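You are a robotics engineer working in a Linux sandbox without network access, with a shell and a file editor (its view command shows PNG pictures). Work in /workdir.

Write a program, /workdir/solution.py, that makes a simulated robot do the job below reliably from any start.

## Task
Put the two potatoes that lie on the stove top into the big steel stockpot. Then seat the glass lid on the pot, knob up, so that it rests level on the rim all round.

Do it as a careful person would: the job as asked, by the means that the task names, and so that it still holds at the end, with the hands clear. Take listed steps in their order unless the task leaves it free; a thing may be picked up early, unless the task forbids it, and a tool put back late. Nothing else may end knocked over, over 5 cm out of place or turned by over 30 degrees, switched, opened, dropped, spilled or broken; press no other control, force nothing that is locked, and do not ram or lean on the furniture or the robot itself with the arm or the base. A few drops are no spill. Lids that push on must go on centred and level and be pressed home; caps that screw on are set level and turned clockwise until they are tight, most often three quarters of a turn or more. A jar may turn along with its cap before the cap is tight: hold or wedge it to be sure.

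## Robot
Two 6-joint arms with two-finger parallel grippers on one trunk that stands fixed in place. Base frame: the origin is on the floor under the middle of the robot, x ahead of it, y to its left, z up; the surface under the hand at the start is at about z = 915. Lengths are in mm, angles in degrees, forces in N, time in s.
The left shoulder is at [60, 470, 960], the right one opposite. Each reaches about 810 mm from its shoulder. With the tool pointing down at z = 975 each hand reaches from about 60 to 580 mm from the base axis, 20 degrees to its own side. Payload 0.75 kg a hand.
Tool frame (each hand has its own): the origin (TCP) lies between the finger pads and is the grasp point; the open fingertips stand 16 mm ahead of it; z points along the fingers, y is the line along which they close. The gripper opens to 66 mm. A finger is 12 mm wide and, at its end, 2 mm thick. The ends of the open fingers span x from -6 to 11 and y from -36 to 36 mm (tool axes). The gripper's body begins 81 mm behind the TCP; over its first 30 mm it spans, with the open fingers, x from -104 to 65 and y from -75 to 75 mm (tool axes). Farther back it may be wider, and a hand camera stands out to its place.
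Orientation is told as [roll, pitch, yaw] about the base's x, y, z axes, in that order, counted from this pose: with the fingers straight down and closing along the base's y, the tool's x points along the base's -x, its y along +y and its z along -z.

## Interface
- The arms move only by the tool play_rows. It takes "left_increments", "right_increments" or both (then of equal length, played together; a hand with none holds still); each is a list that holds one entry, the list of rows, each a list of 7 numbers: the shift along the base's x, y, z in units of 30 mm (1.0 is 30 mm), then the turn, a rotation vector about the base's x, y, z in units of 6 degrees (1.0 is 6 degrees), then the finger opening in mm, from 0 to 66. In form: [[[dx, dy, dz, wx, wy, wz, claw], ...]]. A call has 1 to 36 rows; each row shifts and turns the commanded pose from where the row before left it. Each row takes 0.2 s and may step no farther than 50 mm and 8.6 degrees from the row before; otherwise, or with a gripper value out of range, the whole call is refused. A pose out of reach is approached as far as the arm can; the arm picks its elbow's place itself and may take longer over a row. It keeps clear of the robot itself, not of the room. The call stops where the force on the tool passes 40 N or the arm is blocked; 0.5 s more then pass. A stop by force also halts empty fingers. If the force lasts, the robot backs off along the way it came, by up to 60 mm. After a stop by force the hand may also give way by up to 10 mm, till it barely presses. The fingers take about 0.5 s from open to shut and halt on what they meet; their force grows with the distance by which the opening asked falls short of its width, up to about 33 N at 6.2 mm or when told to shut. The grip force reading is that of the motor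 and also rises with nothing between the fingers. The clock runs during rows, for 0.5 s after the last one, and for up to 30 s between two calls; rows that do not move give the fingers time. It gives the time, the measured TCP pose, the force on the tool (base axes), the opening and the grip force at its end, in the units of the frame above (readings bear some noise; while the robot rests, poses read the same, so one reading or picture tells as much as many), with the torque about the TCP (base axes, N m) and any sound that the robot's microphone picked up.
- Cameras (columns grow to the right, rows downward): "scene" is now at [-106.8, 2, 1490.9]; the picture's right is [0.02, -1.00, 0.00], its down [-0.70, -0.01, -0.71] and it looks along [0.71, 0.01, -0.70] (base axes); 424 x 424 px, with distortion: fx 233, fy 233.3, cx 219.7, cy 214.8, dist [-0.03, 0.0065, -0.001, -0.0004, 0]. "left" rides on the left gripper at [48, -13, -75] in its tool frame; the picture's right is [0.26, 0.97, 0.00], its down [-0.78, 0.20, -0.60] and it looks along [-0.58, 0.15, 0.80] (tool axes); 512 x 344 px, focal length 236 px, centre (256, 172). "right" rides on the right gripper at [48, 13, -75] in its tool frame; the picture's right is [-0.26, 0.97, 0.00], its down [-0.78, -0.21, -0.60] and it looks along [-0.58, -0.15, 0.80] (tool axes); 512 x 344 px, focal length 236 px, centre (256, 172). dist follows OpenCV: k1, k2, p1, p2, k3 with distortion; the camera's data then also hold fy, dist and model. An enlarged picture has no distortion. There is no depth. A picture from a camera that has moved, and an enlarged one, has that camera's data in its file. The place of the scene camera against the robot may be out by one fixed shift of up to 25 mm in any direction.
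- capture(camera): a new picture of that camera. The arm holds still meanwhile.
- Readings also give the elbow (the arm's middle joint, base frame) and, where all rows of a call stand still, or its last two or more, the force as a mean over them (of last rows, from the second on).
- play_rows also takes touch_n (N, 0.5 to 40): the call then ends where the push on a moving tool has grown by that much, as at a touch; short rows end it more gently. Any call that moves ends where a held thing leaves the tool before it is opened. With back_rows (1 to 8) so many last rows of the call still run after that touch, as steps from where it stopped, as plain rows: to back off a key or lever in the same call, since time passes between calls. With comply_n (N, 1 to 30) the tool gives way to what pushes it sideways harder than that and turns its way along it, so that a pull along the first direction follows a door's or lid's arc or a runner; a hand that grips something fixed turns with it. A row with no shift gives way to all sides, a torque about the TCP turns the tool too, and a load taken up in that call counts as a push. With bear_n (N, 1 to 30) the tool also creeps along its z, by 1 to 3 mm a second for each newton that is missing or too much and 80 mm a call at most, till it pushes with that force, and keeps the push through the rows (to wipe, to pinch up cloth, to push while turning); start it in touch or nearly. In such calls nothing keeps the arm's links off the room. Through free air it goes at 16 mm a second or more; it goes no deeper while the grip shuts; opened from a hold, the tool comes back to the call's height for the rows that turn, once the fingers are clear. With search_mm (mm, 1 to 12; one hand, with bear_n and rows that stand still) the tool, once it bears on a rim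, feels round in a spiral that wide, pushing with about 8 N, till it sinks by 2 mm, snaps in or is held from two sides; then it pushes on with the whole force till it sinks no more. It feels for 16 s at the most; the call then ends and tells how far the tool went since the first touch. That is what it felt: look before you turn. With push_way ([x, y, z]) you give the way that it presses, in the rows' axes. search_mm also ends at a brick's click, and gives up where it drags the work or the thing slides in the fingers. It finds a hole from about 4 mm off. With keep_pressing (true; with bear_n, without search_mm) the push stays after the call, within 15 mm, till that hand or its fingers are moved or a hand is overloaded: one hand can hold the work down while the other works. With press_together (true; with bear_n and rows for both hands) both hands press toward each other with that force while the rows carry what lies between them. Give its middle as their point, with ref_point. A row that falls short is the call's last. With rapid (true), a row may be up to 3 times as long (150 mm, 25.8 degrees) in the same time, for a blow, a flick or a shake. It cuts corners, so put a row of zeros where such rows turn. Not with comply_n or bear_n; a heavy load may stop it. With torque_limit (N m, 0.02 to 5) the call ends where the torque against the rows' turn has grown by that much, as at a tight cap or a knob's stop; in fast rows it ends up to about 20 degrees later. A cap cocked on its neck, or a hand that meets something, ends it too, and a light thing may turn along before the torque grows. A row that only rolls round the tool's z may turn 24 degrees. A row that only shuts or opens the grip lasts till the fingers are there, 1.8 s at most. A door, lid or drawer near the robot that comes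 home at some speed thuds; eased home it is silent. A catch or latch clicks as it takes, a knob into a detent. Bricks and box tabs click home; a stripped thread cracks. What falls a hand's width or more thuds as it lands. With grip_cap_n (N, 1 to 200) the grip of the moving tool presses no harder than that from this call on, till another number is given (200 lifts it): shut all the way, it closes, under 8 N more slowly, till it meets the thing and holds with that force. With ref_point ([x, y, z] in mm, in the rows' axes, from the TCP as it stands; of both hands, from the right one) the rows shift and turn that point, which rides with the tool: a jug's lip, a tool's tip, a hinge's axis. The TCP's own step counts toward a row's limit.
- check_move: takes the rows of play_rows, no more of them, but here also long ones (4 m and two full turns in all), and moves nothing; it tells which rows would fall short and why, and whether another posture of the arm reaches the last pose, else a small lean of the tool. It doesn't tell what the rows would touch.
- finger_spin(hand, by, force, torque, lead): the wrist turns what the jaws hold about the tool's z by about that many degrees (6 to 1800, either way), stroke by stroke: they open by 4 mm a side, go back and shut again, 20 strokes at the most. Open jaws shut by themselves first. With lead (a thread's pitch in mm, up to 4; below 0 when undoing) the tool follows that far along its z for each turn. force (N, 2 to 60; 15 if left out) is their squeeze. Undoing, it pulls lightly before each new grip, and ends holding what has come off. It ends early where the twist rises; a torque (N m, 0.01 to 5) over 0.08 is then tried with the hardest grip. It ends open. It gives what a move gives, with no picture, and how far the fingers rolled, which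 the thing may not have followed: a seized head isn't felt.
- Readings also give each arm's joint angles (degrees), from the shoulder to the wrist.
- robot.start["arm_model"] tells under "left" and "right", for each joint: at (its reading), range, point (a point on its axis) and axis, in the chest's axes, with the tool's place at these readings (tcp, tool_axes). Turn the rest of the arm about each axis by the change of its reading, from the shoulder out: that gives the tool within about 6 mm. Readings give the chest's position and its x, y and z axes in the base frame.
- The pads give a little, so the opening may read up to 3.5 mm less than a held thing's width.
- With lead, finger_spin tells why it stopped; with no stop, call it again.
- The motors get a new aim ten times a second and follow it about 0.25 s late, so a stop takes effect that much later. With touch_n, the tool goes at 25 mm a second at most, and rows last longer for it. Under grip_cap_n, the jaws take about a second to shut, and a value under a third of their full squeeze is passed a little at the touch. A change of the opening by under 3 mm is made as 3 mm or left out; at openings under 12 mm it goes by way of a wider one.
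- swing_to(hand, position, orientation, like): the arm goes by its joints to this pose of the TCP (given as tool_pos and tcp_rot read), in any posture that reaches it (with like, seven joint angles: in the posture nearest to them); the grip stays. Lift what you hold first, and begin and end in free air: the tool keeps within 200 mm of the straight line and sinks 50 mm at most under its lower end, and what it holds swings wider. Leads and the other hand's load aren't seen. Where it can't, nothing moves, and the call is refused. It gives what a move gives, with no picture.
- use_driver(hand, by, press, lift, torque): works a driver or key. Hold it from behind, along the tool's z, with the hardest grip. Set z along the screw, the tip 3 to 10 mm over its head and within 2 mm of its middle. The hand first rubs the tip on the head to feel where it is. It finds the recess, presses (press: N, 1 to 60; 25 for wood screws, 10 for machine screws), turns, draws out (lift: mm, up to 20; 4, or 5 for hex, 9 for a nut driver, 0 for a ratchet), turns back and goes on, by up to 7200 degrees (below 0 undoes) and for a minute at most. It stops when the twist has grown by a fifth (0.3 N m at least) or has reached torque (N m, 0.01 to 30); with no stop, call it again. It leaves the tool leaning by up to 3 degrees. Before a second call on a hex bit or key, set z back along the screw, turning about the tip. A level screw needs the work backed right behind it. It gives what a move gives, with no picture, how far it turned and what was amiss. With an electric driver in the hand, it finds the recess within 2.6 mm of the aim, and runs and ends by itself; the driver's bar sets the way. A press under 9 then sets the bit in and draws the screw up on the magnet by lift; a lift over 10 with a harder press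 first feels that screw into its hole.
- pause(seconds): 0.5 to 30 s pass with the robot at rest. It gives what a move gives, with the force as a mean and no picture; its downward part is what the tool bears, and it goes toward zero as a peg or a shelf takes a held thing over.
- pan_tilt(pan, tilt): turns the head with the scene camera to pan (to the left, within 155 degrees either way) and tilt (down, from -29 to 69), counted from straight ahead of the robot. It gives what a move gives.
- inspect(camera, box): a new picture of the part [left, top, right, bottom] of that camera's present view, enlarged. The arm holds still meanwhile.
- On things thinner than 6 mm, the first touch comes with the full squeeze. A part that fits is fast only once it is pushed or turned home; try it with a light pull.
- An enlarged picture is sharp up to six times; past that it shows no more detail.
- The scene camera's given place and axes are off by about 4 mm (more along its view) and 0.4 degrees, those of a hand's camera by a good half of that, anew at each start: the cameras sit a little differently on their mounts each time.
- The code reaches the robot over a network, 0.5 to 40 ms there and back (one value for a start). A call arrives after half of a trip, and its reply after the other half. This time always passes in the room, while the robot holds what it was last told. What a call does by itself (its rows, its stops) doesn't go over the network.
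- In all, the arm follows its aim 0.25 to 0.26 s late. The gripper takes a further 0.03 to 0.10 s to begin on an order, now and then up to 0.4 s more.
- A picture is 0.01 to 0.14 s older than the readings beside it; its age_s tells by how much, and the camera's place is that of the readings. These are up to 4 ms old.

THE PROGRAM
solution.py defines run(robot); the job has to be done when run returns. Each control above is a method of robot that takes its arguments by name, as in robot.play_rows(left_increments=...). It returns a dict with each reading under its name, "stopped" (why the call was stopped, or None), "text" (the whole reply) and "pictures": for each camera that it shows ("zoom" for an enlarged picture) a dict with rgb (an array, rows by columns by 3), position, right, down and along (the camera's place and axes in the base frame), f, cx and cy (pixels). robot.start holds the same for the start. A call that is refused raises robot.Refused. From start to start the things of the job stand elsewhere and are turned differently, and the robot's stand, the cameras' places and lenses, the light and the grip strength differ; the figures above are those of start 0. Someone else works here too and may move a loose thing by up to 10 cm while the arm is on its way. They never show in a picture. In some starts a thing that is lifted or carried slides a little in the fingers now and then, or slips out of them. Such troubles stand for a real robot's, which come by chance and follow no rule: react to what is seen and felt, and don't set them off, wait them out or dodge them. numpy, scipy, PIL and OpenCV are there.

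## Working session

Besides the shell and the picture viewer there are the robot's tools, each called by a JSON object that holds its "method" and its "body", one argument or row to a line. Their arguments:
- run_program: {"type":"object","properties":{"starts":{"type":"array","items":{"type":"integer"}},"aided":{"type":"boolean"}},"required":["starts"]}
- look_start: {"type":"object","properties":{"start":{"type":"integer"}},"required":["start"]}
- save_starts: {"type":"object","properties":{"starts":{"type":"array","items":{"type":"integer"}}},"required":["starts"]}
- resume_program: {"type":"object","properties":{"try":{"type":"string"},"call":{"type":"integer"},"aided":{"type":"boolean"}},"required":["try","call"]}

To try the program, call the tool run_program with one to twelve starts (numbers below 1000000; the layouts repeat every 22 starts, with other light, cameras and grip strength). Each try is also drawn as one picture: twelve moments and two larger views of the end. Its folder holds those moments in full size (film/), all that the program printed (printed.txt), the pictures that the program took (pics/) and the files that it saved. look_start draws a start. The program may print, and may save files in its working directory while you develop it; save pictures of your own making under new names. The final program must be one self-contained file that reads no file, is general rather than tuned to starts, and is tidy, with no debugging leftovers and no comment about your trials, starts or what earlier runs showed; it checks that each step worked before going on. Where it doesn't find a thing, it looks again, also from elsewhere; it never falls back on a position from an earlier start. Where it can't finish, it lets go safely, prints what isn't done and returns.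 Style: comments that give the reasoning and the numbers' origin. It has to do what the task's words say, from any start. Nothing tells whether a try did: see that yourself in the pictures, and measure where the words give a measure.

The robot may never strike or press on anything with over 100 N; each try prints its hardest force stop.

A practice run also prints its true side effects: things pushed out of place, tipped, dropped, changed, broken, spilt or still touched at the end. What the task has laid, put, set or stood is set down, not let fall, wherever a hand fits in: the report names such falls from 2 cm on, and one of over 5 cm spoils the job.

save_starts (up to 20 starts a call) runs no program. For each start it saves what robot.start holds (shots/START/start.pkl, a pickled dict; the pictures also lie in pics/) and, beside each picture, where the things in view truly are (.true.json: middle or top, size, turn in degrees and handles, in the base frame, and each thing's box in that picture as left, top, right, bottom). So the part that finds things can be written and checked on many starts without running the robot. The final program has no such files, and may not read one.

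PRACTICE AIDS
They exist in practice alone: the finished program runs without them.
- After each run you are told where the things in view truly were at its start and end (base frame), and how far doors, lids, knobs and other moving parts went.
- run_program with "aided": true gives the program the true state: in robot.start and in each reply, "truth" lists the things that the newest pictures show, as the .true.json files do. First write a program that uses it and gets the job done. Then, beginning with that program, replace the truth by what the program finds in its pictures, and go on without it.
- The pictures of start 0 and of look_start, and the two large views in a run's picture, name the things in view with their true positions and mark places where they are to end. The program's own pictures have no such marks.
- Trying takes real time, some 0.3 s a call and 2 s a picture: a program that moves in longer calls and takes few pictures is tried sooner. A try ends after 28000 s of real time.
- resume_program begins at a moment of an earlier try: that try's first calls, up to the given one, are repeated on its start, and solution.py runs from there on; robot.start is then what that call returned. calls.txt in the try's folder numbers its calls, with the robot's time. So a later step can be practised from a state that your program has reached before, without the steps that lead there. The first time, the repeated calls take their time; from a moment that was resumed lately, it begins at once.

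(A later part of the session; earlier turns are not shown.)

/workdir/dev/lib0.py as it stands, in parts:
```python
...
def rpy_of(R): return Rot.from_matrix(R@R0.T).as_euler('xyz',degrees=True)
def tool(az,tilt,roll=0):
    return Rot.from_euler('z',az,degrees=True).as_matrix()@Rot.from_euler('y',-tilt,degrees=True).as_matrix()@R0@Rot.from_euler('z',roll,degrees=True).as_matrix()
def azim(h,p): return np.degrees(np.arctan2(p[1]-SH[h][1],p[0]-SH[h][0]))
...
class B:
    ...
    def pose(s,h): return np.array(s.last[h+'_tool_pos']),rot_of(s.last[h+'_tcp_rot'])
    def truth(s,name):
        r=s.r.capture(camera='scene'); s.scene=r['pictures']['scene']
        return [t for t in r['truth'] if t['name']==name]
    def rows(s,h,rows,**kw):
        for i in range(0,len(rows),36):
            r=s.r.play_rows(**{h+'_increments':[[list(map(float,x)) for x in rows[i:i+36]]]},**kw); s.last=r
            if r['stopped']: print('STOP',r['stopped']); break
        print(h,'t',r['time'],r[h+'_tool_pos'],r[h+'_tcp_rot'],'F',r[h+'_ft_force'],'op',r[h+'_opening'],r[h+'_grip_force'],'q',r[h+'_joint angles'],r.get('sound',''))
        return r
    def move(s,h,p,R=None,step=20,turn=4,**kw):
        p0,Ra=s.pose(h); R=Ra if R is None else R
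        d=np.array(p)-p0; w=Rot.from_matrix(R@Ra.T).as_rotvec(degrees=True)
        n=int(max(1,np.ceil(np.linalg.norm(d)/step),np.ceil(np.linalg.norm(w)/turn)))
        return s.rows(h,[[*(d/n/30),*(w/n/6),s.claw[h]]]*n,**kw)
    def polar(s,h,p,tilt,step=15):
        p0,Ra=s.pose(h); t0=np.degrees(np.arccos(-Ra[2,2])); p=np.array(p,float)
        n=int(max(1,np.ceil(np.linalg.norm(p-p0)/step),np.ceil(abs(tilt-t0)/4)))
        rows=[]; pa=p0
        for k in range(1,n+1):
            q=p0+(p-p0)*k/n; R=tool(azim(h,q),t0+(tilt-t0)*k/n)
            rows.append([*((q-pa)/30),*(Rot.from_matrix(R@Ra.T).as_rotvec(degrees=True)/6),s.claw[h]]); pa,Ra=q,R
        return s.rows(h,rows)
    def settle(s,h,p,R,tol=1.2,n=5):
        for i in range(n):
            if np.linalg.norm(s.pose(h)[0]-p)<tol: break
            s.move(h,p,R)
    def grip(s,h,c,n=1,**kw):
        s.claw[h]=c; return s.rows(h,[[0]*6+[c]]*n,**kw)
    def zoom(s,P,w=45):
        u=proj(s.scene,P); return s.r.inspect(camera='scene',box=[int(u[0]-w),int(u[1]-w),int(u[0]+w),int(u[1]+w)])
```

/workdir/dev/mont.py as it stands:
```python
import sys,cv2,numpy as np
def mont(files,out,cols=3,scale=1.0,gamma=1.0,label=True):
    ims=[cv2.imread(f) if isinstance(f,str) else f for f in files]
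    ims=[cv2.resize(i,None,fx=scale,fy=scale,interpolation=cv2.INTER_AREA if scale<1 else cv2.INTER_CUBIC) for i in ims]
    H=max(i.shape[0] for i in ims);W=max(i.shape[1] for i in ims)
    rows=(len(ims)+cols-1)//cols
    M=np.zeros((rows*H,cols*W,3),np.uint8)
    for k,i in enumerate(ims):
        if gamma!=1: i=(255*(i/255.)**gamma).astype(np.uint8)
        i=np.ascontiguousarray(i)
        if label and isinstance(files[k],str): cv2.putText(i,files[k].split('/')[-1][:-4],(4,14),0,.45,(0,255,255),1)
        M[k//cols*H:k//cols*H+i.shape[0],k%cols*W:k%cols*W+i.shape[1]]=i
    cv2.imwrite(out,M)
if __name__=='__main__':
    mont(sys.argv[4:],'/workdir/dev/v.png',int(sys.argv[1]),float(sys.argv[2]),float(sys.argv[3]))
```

{"method": "run_program", "body": {
  "starts": [0],
  "aided": true
}}

```text
start 0: the program ran to its end; ended at 34 s after 42 calls; force stops 0; side effects: stockpot lid is still touched; picture: runs/005_start0/film.png
truly, at the start (base frame, mm): potato middle [519.0, -300.0, 936.0], turned 57.0 degrees; stockpot middle [441.0, -47.0, 978.0], turned 4.0 degrees; potato middle [379.0, -229.0, 939.0], turned -151.0 degrees; stockpot lid middle [482.0, 217.0, 940.0], turned 108.0 degrees; oven mitt middle [480.0, -515.0, 943.0]; vent fan button middle [537.0, -365.0, 1432.0], slid to -0.0 (shut 0.0, open 3.0); cooktop light button middle [537.0, -303.0, 1432.0], slid to -0.0 (shut 0.0, open 3.0); utensil unit top drawer middle [500.0, 529.0, 805.0], slid to 0.0 (shut 0.0, open 400.0); microwave start button middle [537.0, -303.0, 1497.0], slid to -0.0 (shut 0.0, open 3.0)
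truly, at the end (base frame, mm): potato middle [519.0, -300.0, 936.0], turned 57.0 degrees; stockpot middle [441.0, -47.0, 978.0], turned 4.0 degrees; potato middle [379.0, -229.0, 939.0], turned -151.0 degrees; stockpot lid middle [402.0, 117.0, 1131.0], turned 92.0 degrees; cooktop light button middle [537.0, -303.0, 1432.0], slid to -0.0 (shut 0.0, open 3.0); oven mitt middle [480.0, -515.0, 943.0]; microwave door middle [556.0, 44.0, 1534.0], turned to 0.0 degrees (shut 0.0, open 88.0); vent fan button middle [537.0, -365.0, 1432.0], slid to -0.0 (shut 0.0, open 3.0); back left burner knob middle [820.0, 168.0, 1112.0], turned to 0.0 degrees (shut 0.0, open 270.0); microwave turntable middle [750.0, 38.0, 1416.0], turned to 0.0 degrees (shut 0.0, open 360.0); front left burner knob middle [820.0, 268.0, 1112.0], turned to 0.0 degrees (shut 0.0, open 270.0)
truly, parts that move: vent fan button slides from 0 (shut) to 3 (open) mm: -0 at the start, -0 to -0 on the way, -0 at the end; cooktop light button slides from 0 (shut) to 3 (open) mm: -0 at the start, -0 to -0 on the way, -0 at the end; utensil unit top drawer slides from 0 (shut) to 400 (open) mm: 0 at the start, 0 to 0 on the way, 0 at the end; microwave start button slides from 0 (shut) to 3 (open) mm: -0 at the start, -0 to -0 on the way, -0 at the end; front left burner knob turns from 0 (shut) to 270 (open) degrees: 0 at the start, 0 to 0 on the way, 0 at the end; back left burner knob turns from 0 (shut) to 270 (open) degrees: 0 at the start, 0 to 0 on the way, 0 at the end; microwave turntable turns from 0 (shut) to 360 (open) degrees: 0 at the start, 0 to 0 on the way, 0 at the end; microwave door turns from 0 (shut) to 88 (open) degrees: 0 at the start, 0 to 0 on the way, 0 at the end
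74.1] [0.3, -57.3, -31.2] F [-1.7, 2.4, -1.3] op 66.0 0.1 q [30.7, -2.0, 0.0, 128.9, -0.6, -4.2, 0.3] 
left t 12.9 [452.7, 235.3, 975.2] [0.3, -57.8, -30.9] F [-0.9, 1.8, -3.1] op 66.0 0.1 q [31.0, -2.0, 0.0, 128.9, 5.1, -4.6, -5.1] 
left t 13.7 [453.0, 234.0, 976.2] [-0.4, -57.7, -30.1] F [-0.7, -0.7, -5.8] op 66.0 0.1 q [31.2, -2.1, 0.0, 128.7, 7.0, -4.4, -6.5] 
left t 15.1 [475.2, 218.2, 966.5] [0.1, -58.6, -31.6] F [-9.6, 3.7, 1.8] op 66.0 0.0 q [31.2, 3.7, 0.0, 124.4, -2.0, -6.7, 1.7] 
left t 15.9 [479.2, 217.9, 960.3] [-0.2, -58.3, -31.0] F [-9.9, 5.9, 2.1] op 66.0 0.0 q [30.9, 5.0, 0.0, 123.8, -2.1, -7.1, 2.0] 
left t 16.6 [480.3, 219.1, 958.9] [-0.1, -58.1, -30.6] F [-8.6, 6.5, 1.9] op 66.0 0.0 q [30.9, 5.3, 0.0, 123.8, 1.3, -7.2, -1.2] 
left t 17.4 [480.7, 219.1, 959.3] [-0.2, -58.3, -30.5] F [-5.3, 4.3, 2.8] op 66.0 0.0 q [30.9, 5.3, 0.0, 123.7, 1.8, -7.3, -1.6] 
left t 18.1 [479.5, 218.9, 957.4] [0.2, -57.7, -31.1] F [-8.3, 5.7, -0.3] op 66.0 0.1 q [30.9, 5.3, 0.0, 123.7, 0.4, -6.7, -0.6] 
left t 18.8 [479.1, 218.7, 956.7] [0.3, -57.4, -31.2] F [-3.9, 4.3, -3.1] op 66.0 0.1 q [31.0, 5.3, 0.0, 123.7, 1.2, -6.4, -1.3] 
left t 20.1 [478.1, 217.1, 957.1] [0.2, -57.5, -31.6] F [-5.2, 2.9, -0.2] op 40.9 33.0 q [31.1, 5.3, 0.0, 123.7, -1.7, -6.5, 1.4] 
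[{'name': 'stockpot lid', 'centre': [483.0, 219.0, 940.0], 'size': [218.0, 218.0, 50.0], 'yaw': 108.0, 'tilt': 0, 'foot_top_z': [915.0, 965.0], 'handles': [[483.0, 219.0, 958.0]]}]
left t 23.5 [489.9, 212.2, 1135.6] [0.0, -55.5, -30.8] F [1.2, -3.5, -12.1] op 40.9 33.1 q [31.0, -4.3, 0.0, 97.1, -0.2, 31.7, 0.3] 
[{'name': 'stockpot lid', 'centre': [494.0, 212.0, 1118.0], 'size': [218.0, 218.0, 50.0], 'yaw': 107.0, 'tilt': 1, 'foot_top_z': [1091.0, 1145.0], 'handles': [[494.0, 212.0, 1136.0]]}]
left t 26.1 [403.6, 119.0, 1203.0] [0.0, -58.6, -45.4] F [-0.8, 1.3, -11.6] op 40.9 32.6 q [45.7, -6.8, 0.0, 88.6, -0.4, 39.6, 0.4] 
[{'name': 'stockpot lid', 'centre': [407.0, 116.0, 1186.0], 'size': [218.0, 218.0, 50.0], 'yaw': 92.0, 'tilt': 2, 'foot_top_z': [1155.0, 1217.0], 'handles': [[406.0, 116.0, 1204.0]]}]
right t 30.5 [329.9, -233.0, 1124.1] [0.5, -70.5, 40.9] F [-0.9, -2.1, 7.1] op 66.0 0.0 q [41.2, -35.4, 0.0, 134.6, 0.6, 10.3, -0.6] 
right t 32.2 [328.4, -179.4, 1113.8] [-0.2, -69.6, 65.2] F [-10.5, -3.6, -3.5] op 66.0 0.1 q [32.6, -23.6, 0.0, 128.2, 74.4, 31.4, -84.6] 
left t 33.7 [398.4, 120.2, 1148.8] [-0.2, -57.8, -45.9] F [10.9, -13.0, 2.4] op 40.9 33.0 q [45.9, -7.8, 0.0, 99.7, 0.5, 30.4, -0.5]
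```

```bash
cd /workdir; P=runs/005_start0/pics; ls $P/*.png | xargs -n1 basename | tr '\n' ' '; head -14 runs/005_start0/printed.txt; python3 dev/mont.py 4 .85 0.75 $(ls $P/*.png | grep -v "000_\|scene")
```

```text
000_left.png 000_right.png 000_scene.png 001_scene.png 002_scene.png 010_left.png 018_left.png 026_left.png 027_zoom.png 029_left.png 030_scene.png 032_scene.png 033_left.png 035_scene.png 036_left.png 037_zoom.png 039_right.png 042_right.png 043_zoom.png 045_right.png 046_zoom.png left t 4.6 [436.2, 244.9, 1031.7] [0.6, -58.1, -31.5] F [-0.9, -0.1, 5.4] op 66.0 0.0 q [30.9, -11.6, 0.0, 126.9, -0.9, 6.6, 0.5] 
left t 5.4 [437.8, 242.8, 1026.4] [-0.6, -57.7, -30.5] F [-3.7, 1.9, 3.9] op 66.0 0.1 q [30.9, -10.7, 0.0, 127.0, 1.8, 6.0, -1.6] 
left t 6.1 [438.2, 243.2, 1026.0] [0.3, -57.7, -31.3] F [-6.3, 4.7, 2.3] op 66.0 0.0 q [30.9, -10.6, 0.0, 127.0, 0.4, 5.9, -0.6] 
left t 6.9 [439.2, 244.0, 1026.7] [-0.3, -58.0, -30.2] F [-5.5, 4.2, 0.1] op 66.0 0.1 q [30.9, -10.6, 0.0, 126.9, -3.6, 5.7, 3.9] 
left t 7.6 [438.5, 242.8, 1026.8] [0.4, -57.9, -31.3] F [-6.2, 3.9, -4.6] op 66.0 0.0 q [31.0, -10.6, 0.0, 126.8, -1.2, 5.9, 1.0] 
left t 8.4 [438.2, 242.4, 1026.7] [-0.3, -57.8, -30.7] F [-4.7, 2.9, -5.0] op 66.0 0.0 q [31.0, -10.6, 0.0, 126.8, -0.2, 6.0, 0.4] 
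left t 9.6 [454.1, 232.9, 987.9] [-0.3, -58.8, -30.7] F [0.8, -0.5, 6.5] op 66.0 0.1 q [31.0, -3.1, 0.0, 128.0, -1.1, -3.6, 1.3] 
left t 10.6 [452.9, 233.2, 976.9] [0.0, -58.3, -31.2] F [-0.4, -0.9, 5.7] op 66.0 0.1 q [31.0, -2.1, 0.0, 128.9, -2.1, -5.1, 2.0] 
left t 11.3 [452.2, 235.0, 974.5] [0.0, -57.5, -31.3] F [-1.7, -0.3, -0.9] op 66.0 0.0 q [30.7, -2.0, 0.0, 128.9, -5.6, -4.4, 5.2] 
left t 12.1 [452.7, 236.5, 974.1] [0.3, -57.3, -31.2] F [-1.7, 2.4, -1.3] op 66.0 0.1 q [30.7, -2.0, 0.0, 128.9, -0.6, -4.2, 0.3] 
left t 12.9 [452.7, 235.3, 975.2] [0.3, -57.8, -30.9] F [-0.9, 1.8, -3.1] op 66.0 0.1 q [31.0, -2.0, 0.0, 128.9, 5.1, -4.6, -5.1] 
left t 13.7 [453.0, 234.0, 976.2] [-0.4, -57.7, -30.1] F [-0.7, -0.7, -5.8] op 66.0 0.1 q [31.2, -2.1, 0.0, 128.7, 7.0, -4.4, -6.5] 
left t 15.1 [475.2, 218.2, 966.5] [0.1, -58.6, -31.6] F [-9.6, 3.7, 1.8] op 66.0 0.0 q [31.2, 3.7, 0.0, 124.4, -2.0, -6.7, 1.7] 
left t 15.9 [479.2, 217.9, 960.3] [-0.2, -58.3, -31.0] F [-9.9, 5.9, 2.1] op 66.0 0.0 q [30.9, 5.0, 0.0, 123.8, -2.1, -7.1, 2.0] 
```

View /workdir/dev/v.png

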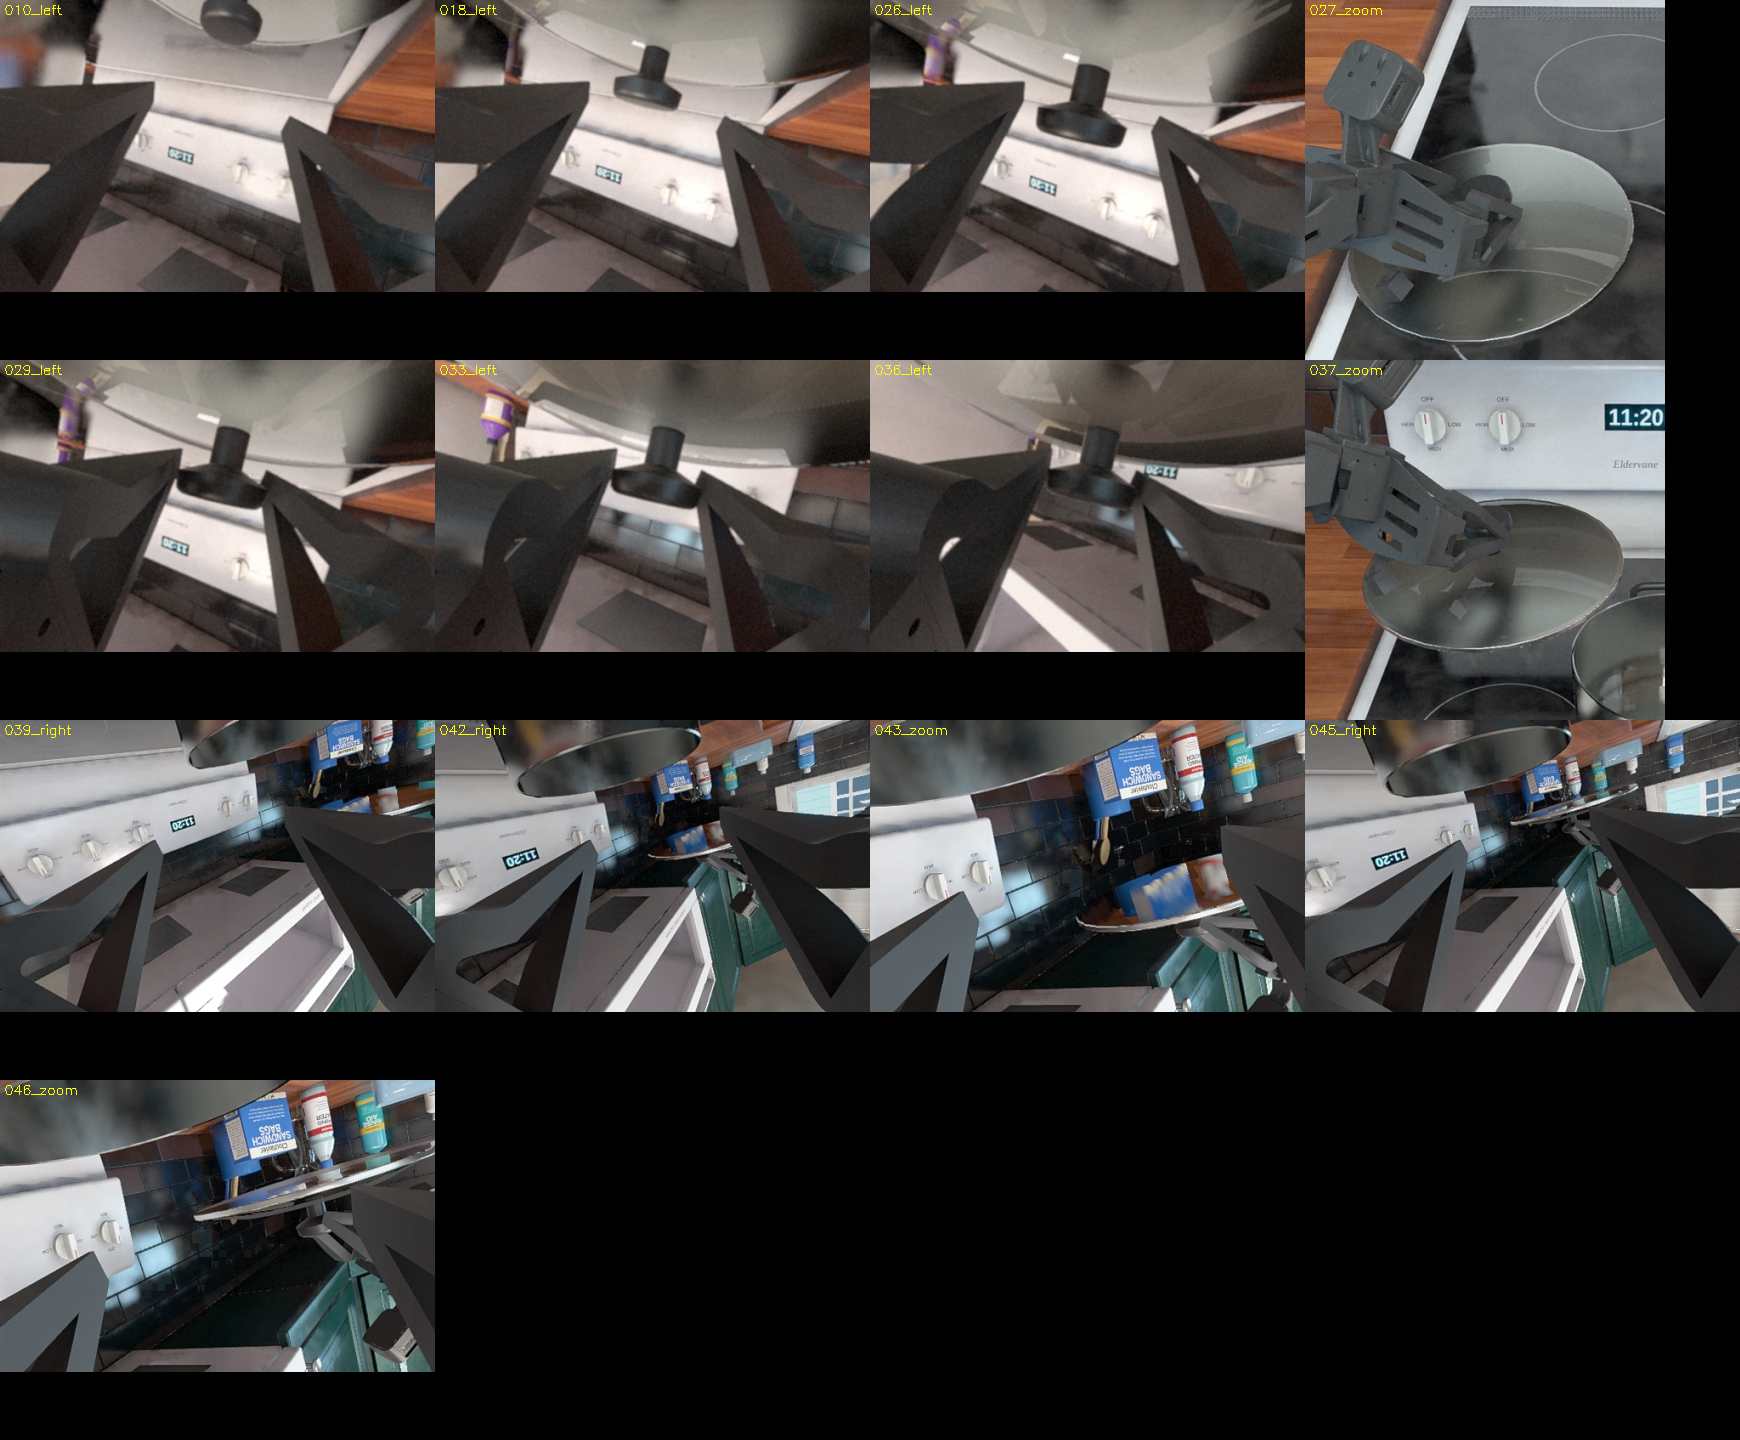

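```bash
cd /workdir; python3 - <<'E'
import cv2,numpy as np
a=cv2.imread('runs/005_start0/pics/046_zoom.png')[40:220,210:512]
b=cv2.imread('runs/005_start0/pics/026_left.png')[20:200,110:412]
m=np.hstack([a[::-1,::-1],b[::-1,::-1]]); m=cv2.resize(m,None,fx=2.6,fy=2.6,interpolation=cv2.INTER_CUBIC)
cv2.imwrite('dev/v.png',(255*(m/255.)**.7).astype(np.uint8))
E
cat dev/lib0.py > solution.py; cat >> solution.py <<'E'
def run(robot):
    b=B(robot); h='left'
    def lid():
        t=b.truth('stockpot lid')[0]; p=b.truth('stockpot')[0]; print('   LID',t['centre'],t['tilt'],t['foot_top_z'],t['handles'],'POT',p['centre'],p['tilt']); return np.array(t['centre']),np.array(p['centre'])
    L,P=lid()
    K=np.array([L[0],L[1],957.]); az=azim(h,K); t=52; R=tool(az,t); z=R[:,2]
    b.polar(h,K-z*60+[0,0,40],t); b.settle(h,K-z*40,R,n=2)
    b.move(h,K-z*4,R,step=10); b.settle(h,K-z*4,R,n=3)
    b.grip(h,0,2); lid()
    b.polar(h,K+[0,0,190],t); lid()
    for off in([0,0,0],[0,10,0],[-15,15,0],[-35,35,0]):
        G=np.array([P[0],P[1],1105.])+off
        b.polar(h,G,t); R=tool(azim(h,G),t)
        for i in range(3):
            L,_=lid(); e=G-[0,0,18]-L; b.move(h,b.pose(h)[0]+e,R)
        lid(); b.zoom([P[0],P[1],1060],52)
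        for i in range(6):
            b.rows(h,[[0,0,-6/30,0,0,0,0]]); lid()
        b.grip(h,66,2); lid(); b.zoom([P[0],P[1],1060],52); robot.capture(camera=h)
        p=b.pose(h)[0]
        if off[0]==-35: break
        b.grip(h,0,2); b.move(h,p+[0,0,35]); lid()
    b.move(h,p-b.pose(h)[1][:,2]*80); b.polar(h,[350,250,1150],t);lid(); b.zoom([P[0],P[1],1060],52)
E
```

```text
(no output)
```

View /workdir/dev/v.png

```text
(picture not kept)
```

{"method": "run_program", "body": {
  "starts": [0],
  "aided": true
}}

```text
start 0: the program ran to its end; ended at 71 s after 176 calls; force stops 0; side effects: none; picture: runs/006_start0/film.png
truly, at the start (base frame, mm): potato middle [519.0, -300.0, 936.0], turned 57.0 degrees; stockpot middle [441.0, -47.0, 978.0], turned 4.0 degrees; potato middle [379.0, -229.0, 939.0], turned -151.0 degrees; stockpot lid middle [482.0, 217.0, 940.0], turned 108.0 degrees; oven mitt middle [480.0, -515.0, 943.0]; vent fan button middle [537.0, -365.0, 1432.0], slid to -0.0 (shut 0.0, open 3.0); cooktop light button middle [537.0, -303.0, 1432.0], slid to -0.0 (shut 0.0, open 3.0); utensil unit top drawer middle [500.0, 529.0, 805.0], slid to 0.0 (shut 0.0, open 400.0); microwave start button middle [537.0, -303.0, 1497.0], slid to -0.0 (shut 0.0, open 3.0)
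truly, at the end (base frame, mm): potato middle [519.0, -300.0, 936.0], turned 57.0 degrees; stockpot middle [441.0, -47.0, 978.0], turned 4.0 degrees; potato middle [379.0, -229.0, 939.0], turned -151.0 degrees; stockpot lid middle [405.0, -11.0, 1065.0], turned 84.0 degrees; oven mitt middle [480.0, -515.0, 943.0]; vent fan button middle [537.0, -365.0, 1432.0], slid to -0.0 (shut 0.0, open 3.0); cooktop light button middle [537.0, -303.0, 1432.0], slid to -0.0 (shut 0.0, open 3.0); microwave start button middle [537.0, -303.0, 1497.0], slid to -0.0 (shut 0.0, open 3.0)
truly, parts that move: vent fan button slides from 0 (shut) to 3 (open) mm: -0 at the start, -0 to -0 on the way, -0 at the end; cooktop light button slides from 0 (shut) to 3 (open) mm: -0 at the start, -0 to -0 on the way, -0 at the end; utensil unit top drawer slides from 0 (shut) to 400 (open) mm: 0 at the start, 0 to 0 on the way, 0 at the end; microwave start button slides from 0 (shut) to 3 (open) mm: -0 at the start, -0 to -0 on the way, -0 at the end; front left burner knob turns from 0 (shut) to 270 (open) degrees: 0 at the start, 0 to 0 on the way, 0 at the end; back left burner knob turns from 0 (shut) to 270 (open) degrees: 0 at the start, 0 to 0 on the way, 0 at the end; microwave turntable turns from 0 (shut) to 360 (open) degrees: 0 at the start, 0 to 0 on the way, 0 at the end; oven knob turns from 0 (shut) to 300 (open) degrees: 0 at the start, 0 to 0 on the way, 0 at the end
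T [441.0, -47.0, 978.0] 0
left t 58.1 [403.5, -11.2, 1113.9] [0.0, -52.1, -54.7] F [9.8, -14.3, -1.8] op 40.8 33.2 q [54.5, 14.7, 0.0, 75.0, 0.2, 38.2, -0.4] 
   LID [405.0, -13.0, 1089.0] 1 [1061.0, 1117.0] [[405.0, -13.0, 1107.0]] POT [441.0, -47.0, 978.0] 0
left t 59.0 [405.2, -10.7, 1114.9] [0.2, -52.4, -54.3] F [13.1, -16.2, 1.7] op 40.8 33.6 q [54.5, 14.6, 0.0, 75.0, -0.6, 38.0, 0.5] 
   LID [406.0, -12.0, 1090.0] 1 [1063.0, 1117.0] [[406.0, -12.0, 1108.0]] POT [441.0, -47.0, 978.0] 0
left t 59.8 [405.0, -10.6, 1109.4] [0.2, -52.4, -54.2] F [14.1, -17.2, 2.0] op 40.8 32.8 q [54.5, 14.6, 0.0, 76.2, -0.7, 36.9, 0.7] 
   LID [406.0, -12.0, 1084.0] 1 [1057.0, 1112.0] [[407.0, -12.0, 1102.0]] POT [441.0, -47.0, 978.0] 0
left t 60.9 [404.8, -10.4, 1104.8] [0.2, -52.6, -54.2] F [13.9, -16.9, 0.4] op 40.8 32.2 q [54.5, 14.6, 0.0, 77.2, -0.7, 35.7, 0.7] 
   LID [406.0, -12.0, 1079.0] 1 [1052.0, 1106.0] [[407.0, -12.0, 1097.0]] POT [441.0, -47.0, 978.0] 0
left t 61.7 [404.4, -9.8, 1096.9] [0.2, -52.3, -54.2] F [14.2, -18.0, 0.1] op 40.8 33.3 q [54.5, 14.5, 0.0, 78.6, -0.8, 34.6, 0.8] 
   LID [406.0, -11.0, 1072.0] 1 [1044.0, 1099.0] [[406.0, -11.0, 1090.0]] POT [441.0, -47.0, 978.0] 0
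left t 62.5 [403.9, -9.4, 1091.3] [0.2, -52.5, -54.2] F [12.6, -19.1, 0.9] op 40.8 33.2 q [54.5, 14.5, 0.0, 79.9, -0.8, 33.3, 0.8] 
   LID [405.0, -11.0, 1066.0] 1 [1039.0, 1093.0] [[406.0, -11.0, 1084.0]] POT [441.0, -47.0, 978.0] 0
left t 63.3 [403.5, -9.2, 1090.2] [-0.1, -53.1, -53.8] F [11.9, -16.9, 1.6] op 40.8 32.9 q [54.5, 14.2, 0.0, 80.9, -0.8, 31.9, 1.1] 
   LID [405.0, -11.0, 1065.0] 0 [1040.0, 1090.0] [[405.0, -11.0, 1083.0]] POT [441.0, -47.0, 978.0] 0
left t 64.1 [403.1, -8.9, 1090.0] [-0.1, -53.8, -53.8] F [11.8, -16.7, 4.1] op 40.8 32.5 q [54.5, 13.8, 0.0, 81.7, -0.8, 30.7, 1.0] 
   LID [405.0, -10.0, 1065.0] 0 [1040.0, 1090.0] [[405.0, -10.0, 1083.0]] POT [441.0, -47.0, 978.0] 0
left t 66.2 [403.2, -9.2, 1090.1] [-0.4, -54.0, -53.5] F [-2.5, 1.6, -0.4] op 65.8 0.0 q [54.5, 13.8, 0.0, 81.8, -0.8, 30.4, 1.2] 
   LID [405.0, -11.0, 1065.0] 0 [1040.0, 1090.0] [[405.0, -11.0, 1083.0]] POT [441.0, -47.0, 978.0] 0
left t 67.9 [365.3, 41.7, 1143.6] [-0.2, -54.5, -54.2] F [8.1, -13.9, 3.0] op 65.8 0.1 q [54.5, 0.7, 0.0, 89.2, 0.0, 35.6, 0.1] 
left t 71.2 [349.2, 254.0, 1161.1] [0.2, -52.8, -37.4] F [7.6, -7.2, 4.6] op 65.8 0.0 q [36.5, -29.6, 0.0, 113.6, 0.7, 43.3, -1.1] 
   LID [405.0, -11.0, 1065.0] 0 [1040.0, 1090.0] [[405.0, -11.0, 1083.0]] POT [441.0, -47.0, 978.0] 0
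```

```bash
cd /workdir; grep -A1 "op 6[56]" runs/006_start0/printed.txt | grep -v "^--" | tail -22 | cut -c1-150; P=runs/006_start0/pics;  python3 dev/mont.py 5 .8 0.75 $(ls $P/*zoom.png | tail -9)
```

```text
left t 4.6 [437.7, 245.7, 1036.5] [-0.2, -51.7, -30.6] F [-3.6, 1.8, 3.0] op 66.0 0.0 q [30.6, -10.9, 0.0, 121.5, 0.7, 17.7, -0.7] 
left t 5.8 [456.9, 231.3, 983.3] [0.3, -52.3, -31.2] F [1.3, 0.3, 6.3] op 66.0 0.1 q [31.1, -2.0, 0.0, 123.4, -2.3, 6.3, 2.2] 
left t 6.5 [455.5, 231.6, 979.9] [0.2, -52.2, -31.2] F [0.9, -1.1, 6.6] op 66.0 0.0 q [31.2, -1.8, 0.0, 124.0, -2.0, 5.7, 1.9] 
left t 7.9 [473.9, 220.2, 952.4] [0.0, -51.5, -31.2] F [-9.9, 5.3, 1.5] op 66.0 0.0 q [31.1, 4.9, 0.0, 121.3, 1.2, 2.4, -1.3] 
left t 8.6 [480.4, 219.0, 960.4] [-0.5, -52.0, -30.4] F [-10.5, 4.9, -1.0] op 66.0 0.2 q [30.8, 5.0, 0.0, 119.6, 3.5, 3.4, -3.3] 
left t 9.4 [481.3, 219.9, 960.7] [0.1, -52.0, -30.7] F [-7.2, 5.5, 1.1] op 66.0 0.1 q [30.7, 5.0, 0.0, 119.5, -1.4, 3.5, 1.4] 
left t 10.2 [481.1, 217.7, 961.5] [0.2, -52.4, -31.1] F [0.9, -0.9, 5.5] op 66.0 0.0 q [31.0, 5.0, 0.0, 119.5, -2.1, 3.1, 2.0] 
left t 11.3 [480.2, 216.2, 961.3] [0.1, -52.5, -31.4] F [-1.2, 0.8, 4.3] op 40.9 33.5 q [31.1, 5.0, 0.0, 119.6, 3.2, 3.0, -3.5] 
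left t 28.3 [442.0, -47.9, 1085.6] [0.2, -53.9, -54.2] F [3.0, -4.6, 2.8] op 65.8 0.1 q [53.5, 25.3, 0.0, 65.2, 0.6, 35.7, -1.0] 
   LID [444.0, -49.0, 1065.0] 0 [1040.0, 1090.0] [[444.0, -49.0, 1083.0]] POT [441.0, -47.0, 978.0] 0
left t 40.5 [438.5, -33.3, 1089.0] [0.0, -53.7, -53.1] F [8.8, -12.7, 0.8] op 65.8 0.0 q [53.0, 22.3, 0.0, 69.2, 0.0, 34.8, -0.1] 
   LID [441.0, -35.0, 1065.0] 0 [1040.0, 1090.0] [[441.0, -35.0, 1083.0]] POT [441.0, -47.0, 978.0] 0
left t 53.2 [422.1, -29.4, 1090.2] [-0.4, -53.6, -53.6] F [3.0, -3.7, 2.4] op 65.8 0.0 q [54.0, 19.5, 0.0, 73.2, 0.1, 33.7, 0.1] 
   LID [424.0, -31.0, 1065.0] 0 [1040.0, 1090.0] [[424.0, -31.0, 1083.0]] POT [441.0, -47.0, 978.0] 0
left t 66.2 [403.2, -9.2, 1090.1] [-0.4, -54.0, -53.5] F [-2.5, 1.6, -0.4] op 65.8 0.0 q [54.5, 13.8, 0.0, 81.8, -0.8, 30.4, 1.2] 
   LID [405.0, -11.0, 1065.0] 0 [1040.0, 1090.0] [[405.0, -11.0, 1083.0]] POT [441.0, -47.0, 978.0] 0
left t 67.9 [365.3, 41.7, 1143.6] [-0.2, -54.5, -54.2] F [8.1, -13.9, 3.0] op 65.8 0.1 q [54.5, 0.7, 0.0, 89.2, 0.0, 35.6, 0.1] 
left t 71.2 [349.2, 254.0, 1161.1] [0.2, -52.8, -37.4] F [7.6, -7.2, 4.6] op 65.8 0.0 q [36.5, -29.6, 0.0, 113.6, 0.7, 43.3, -1.1] 
   LID [405.0, -11.0, 1065.0] 0 [1040.0, 1090.0] [[405.0, -11.0, 1083.0]] POT [441.0, -47.0, 978.0] 0
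```

View /workdir/dev/v.png

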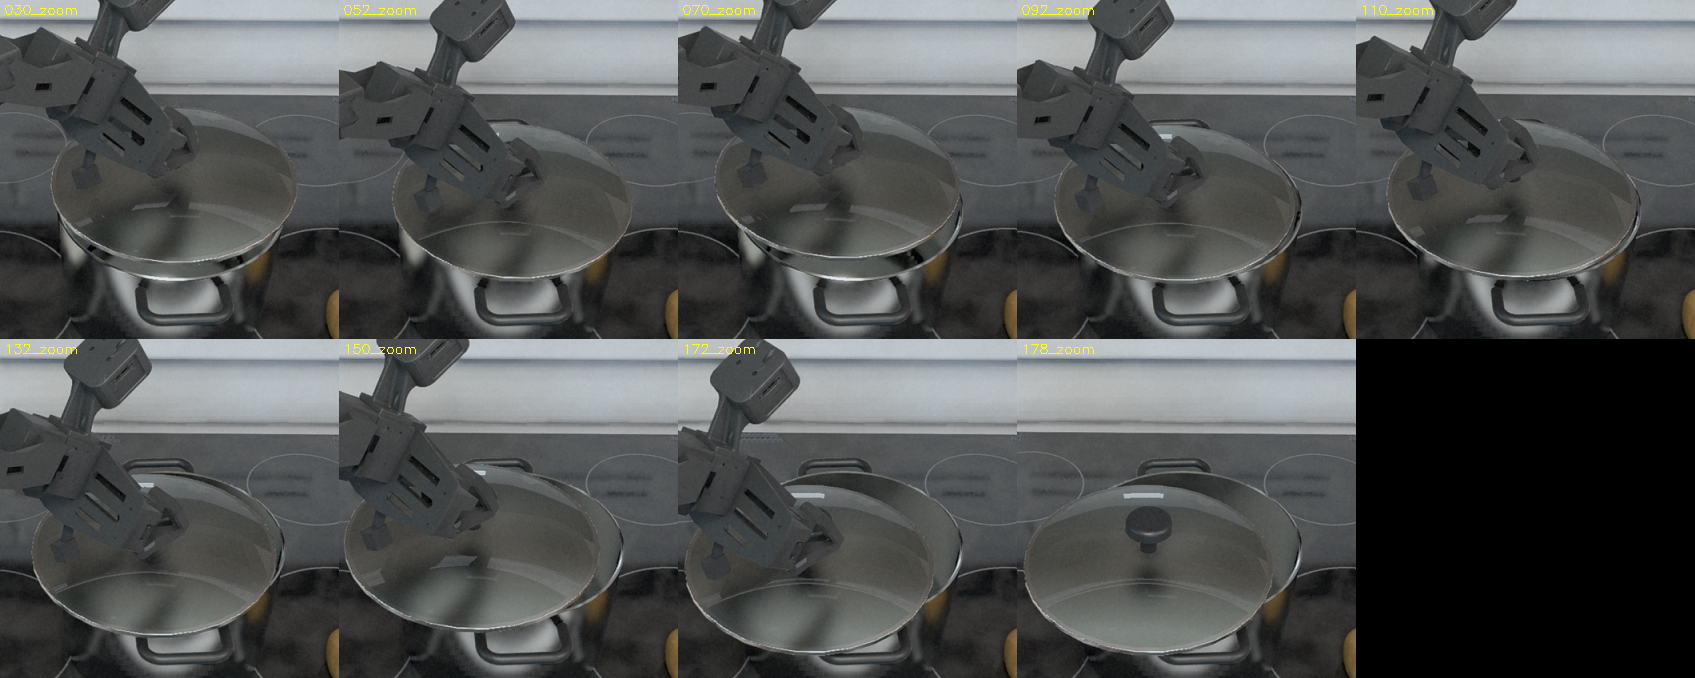

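```bash
cd /workdir; cat dev/lib0.py > solution.py; cat >> solution.py <<'E'
def run(robot):
    b=B(robot); h='right'
    b.truth('x'); C=b.scene['position']
    P=np.array([380,-170,1130.]); log=[]
    v=(P+[0,-60,40])-C; v/=np.linalg.norm(v)
    for name,z,x in(('a',[0,1,0],None),):
        z=np.array([-0.1,0.75,-0.65]); z=z-v*(z@v); z/=np.linalg.norm(z)
        for k,xx in enumerate((-v,np.cross(z,v),-np.cross(z,v))):
            R=np.column_stack([xx,np.cross(z,xx),z])
            try:
                r=robot.swing_to(hand=h,position=P.tolist(),orientation=rpy_of(R).tolist())
            except robot.Refused as e:
                print('ref',e); continue
            b.last=r; print(np.round(rpy_of(R),1),r['text'][:0],r[h+'_tool_pos'],r[h+'_tcp_rot'],r[h+'_joint angles'],list(r['pictures']) if 'pictures' in r else None)
            zz=b.zoom(P-z*90,60); log.append((b.pose(h),zz['pictures']['zoom']))
            b.rows(h,[[0]*6+[66]])
    pickle.dump(log,open('log.pkl','wb'))
E
```

```text
(no output)
```

{"method": "run_program", "body": {
  "starts": [0],
  "aided": true
}}

```text
start 0: the program ran to its end; ended at 9 s after 10 calls; force stops 0; side effects: none; picture: runs/007_start0/film.png
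truly, at the start (base frame, mm): potato middle [519.0, -300.0, 936.0], turned 57.0 degrees; stockpot middle [441.0, -47.0, 978.0], turned 4.0 degrees; potato middle [379.0, -229.0, 939.0], turned -151.0 degrees; stockpot lid middle [482.0, 217.0, 940.0], turned 108.0 degrees; oven mitt middle [480.0, -515.0, 943.0]; vent fan button middle [537.0, -365.0, 1432.0], slid to -0.0 (shut 0.0, open 3.0); cooktop light button middle [537.0, -303.0, 1432.0], slid to -0.0 (shut 0.0, open 3.0); utensil unit top drawer middle [500.0, 529.0, 805.0], slid to 0.0 (shut 0.0, open 400.0); microwave start button middle [537.0, -303.0, 1497.0], slid to -0.0 (shut 0.0, open 3.0)
truly, at the end (base frame, mm): potato middle [519.0, -300.0, 936.0], turned 57.0 degrees; stockpot middle [441.0, -47.0, 978.0], turned 4.0 degrees; potato middle [379.0, -229.0, 939.0], turned -151.0 degrees; stockpot lid middle [482.0, 217.0, 940.0], turned 108.0 degrees; cooktop light button middle [537.0, -303.0, 1432.0], slid to -0.0 (shut 0.0, open 3.0); vent fan button middle [537.0, -365.0, 1432.0], slid to -0.0 (shut 0.0, open 3.0); oven mitt middle [480.0, -515.0, 943.0]; utensil unit top drawer middle [500.0, 529.0, 805.0], slid to 0.0 (shut 0.0, open 400.0); microwave start button middle [537.0, -303.0, 1497.0], slid to -0.0 (shut 0.0, open 3.0); oven knob middle [820.0, -142.0, 1112.0], turned to 0.0 degrees (shut 0.0, open 300.0); back right burner knob middle [820.0, -262.0, 1112.0], turned to 0.0 degrees (shut 0.0, open 270.0)
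truly, parts that move: vent fan button slides from 0 (shut) to 3 (open) mm: -0 at the start, -0 to -0 on the way, -0 at the end; cooktop light button slides from 0 (shut) to 3 (open) mm: -0 at the start, -0 to -0 on the way, -0 at the end; utensil unit top drawer slides from 0 (shut) to 400 (open) mm: 0 at the start, 0 to 0 on the way, 0 at the end; microwave start button slides from 0 (shut) to 3 (open) mm: -0 at the start, -0 to -0 on the way, -0 at the end; oven knob turns from 0 (shut) to 300 (open) degrees: 0 at the start, 0 to 0 on the way, 0 at the end; back right burner knob turns from 0 (shut) to 270 (open) degrees: 0 at the start, 0 to 0 on the way, 0 at the end
[ 39.5  30.8 -25.5]  [379.1, -173.2, 1123.8] [38.4, 30.7, -25.7] [24.0, 1.9, 0.0, 88.0, 46.4, 77.7, 55.3] []
right t 2.5 [379.1, -172.2, 1124.1] [38.6, 30.9, -25.6] F [-9.3, -5.6, -2.9] op 66.0 0.0 q [24.1, 1.9, 0.0, 88.0, 46.6, 77.6, 55.3] 
[ 37.6 -33.1  41.7]  [379.6, -171.7, 1123.9] [37.8, -32.0, 41.4] [24.1, 2.0, 0.0, 87.9, 46.6, 77.5, -34.0] []
right t 5.1 [379.7, -171.7, 1124.0] [37.7, -32.0, 41.5] F [-8.4, -3.4, -2.6] op 66.0 0.1 q [24.1, 2.1, 0.0, 87.9, 46.6, 77.5, -34.0] 
[ -37.6   33.1 -138.3]  [380.2, -171.3, 1124.2] [-37.5, 32.3, -138.3] [24.2, 2.1, 0.0, 87.8, 46.6, 77.3, 145.8] []
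right t 8.9 [380.3, -171.3, 1124.3] [-37.5, 32.3, -138.3] F [-6.1, -3.4, -2.9] op 66.0 0.0 q [24.2, 2.1, 0.0, 87.8, 46.6, 77.3, 145.8]
```

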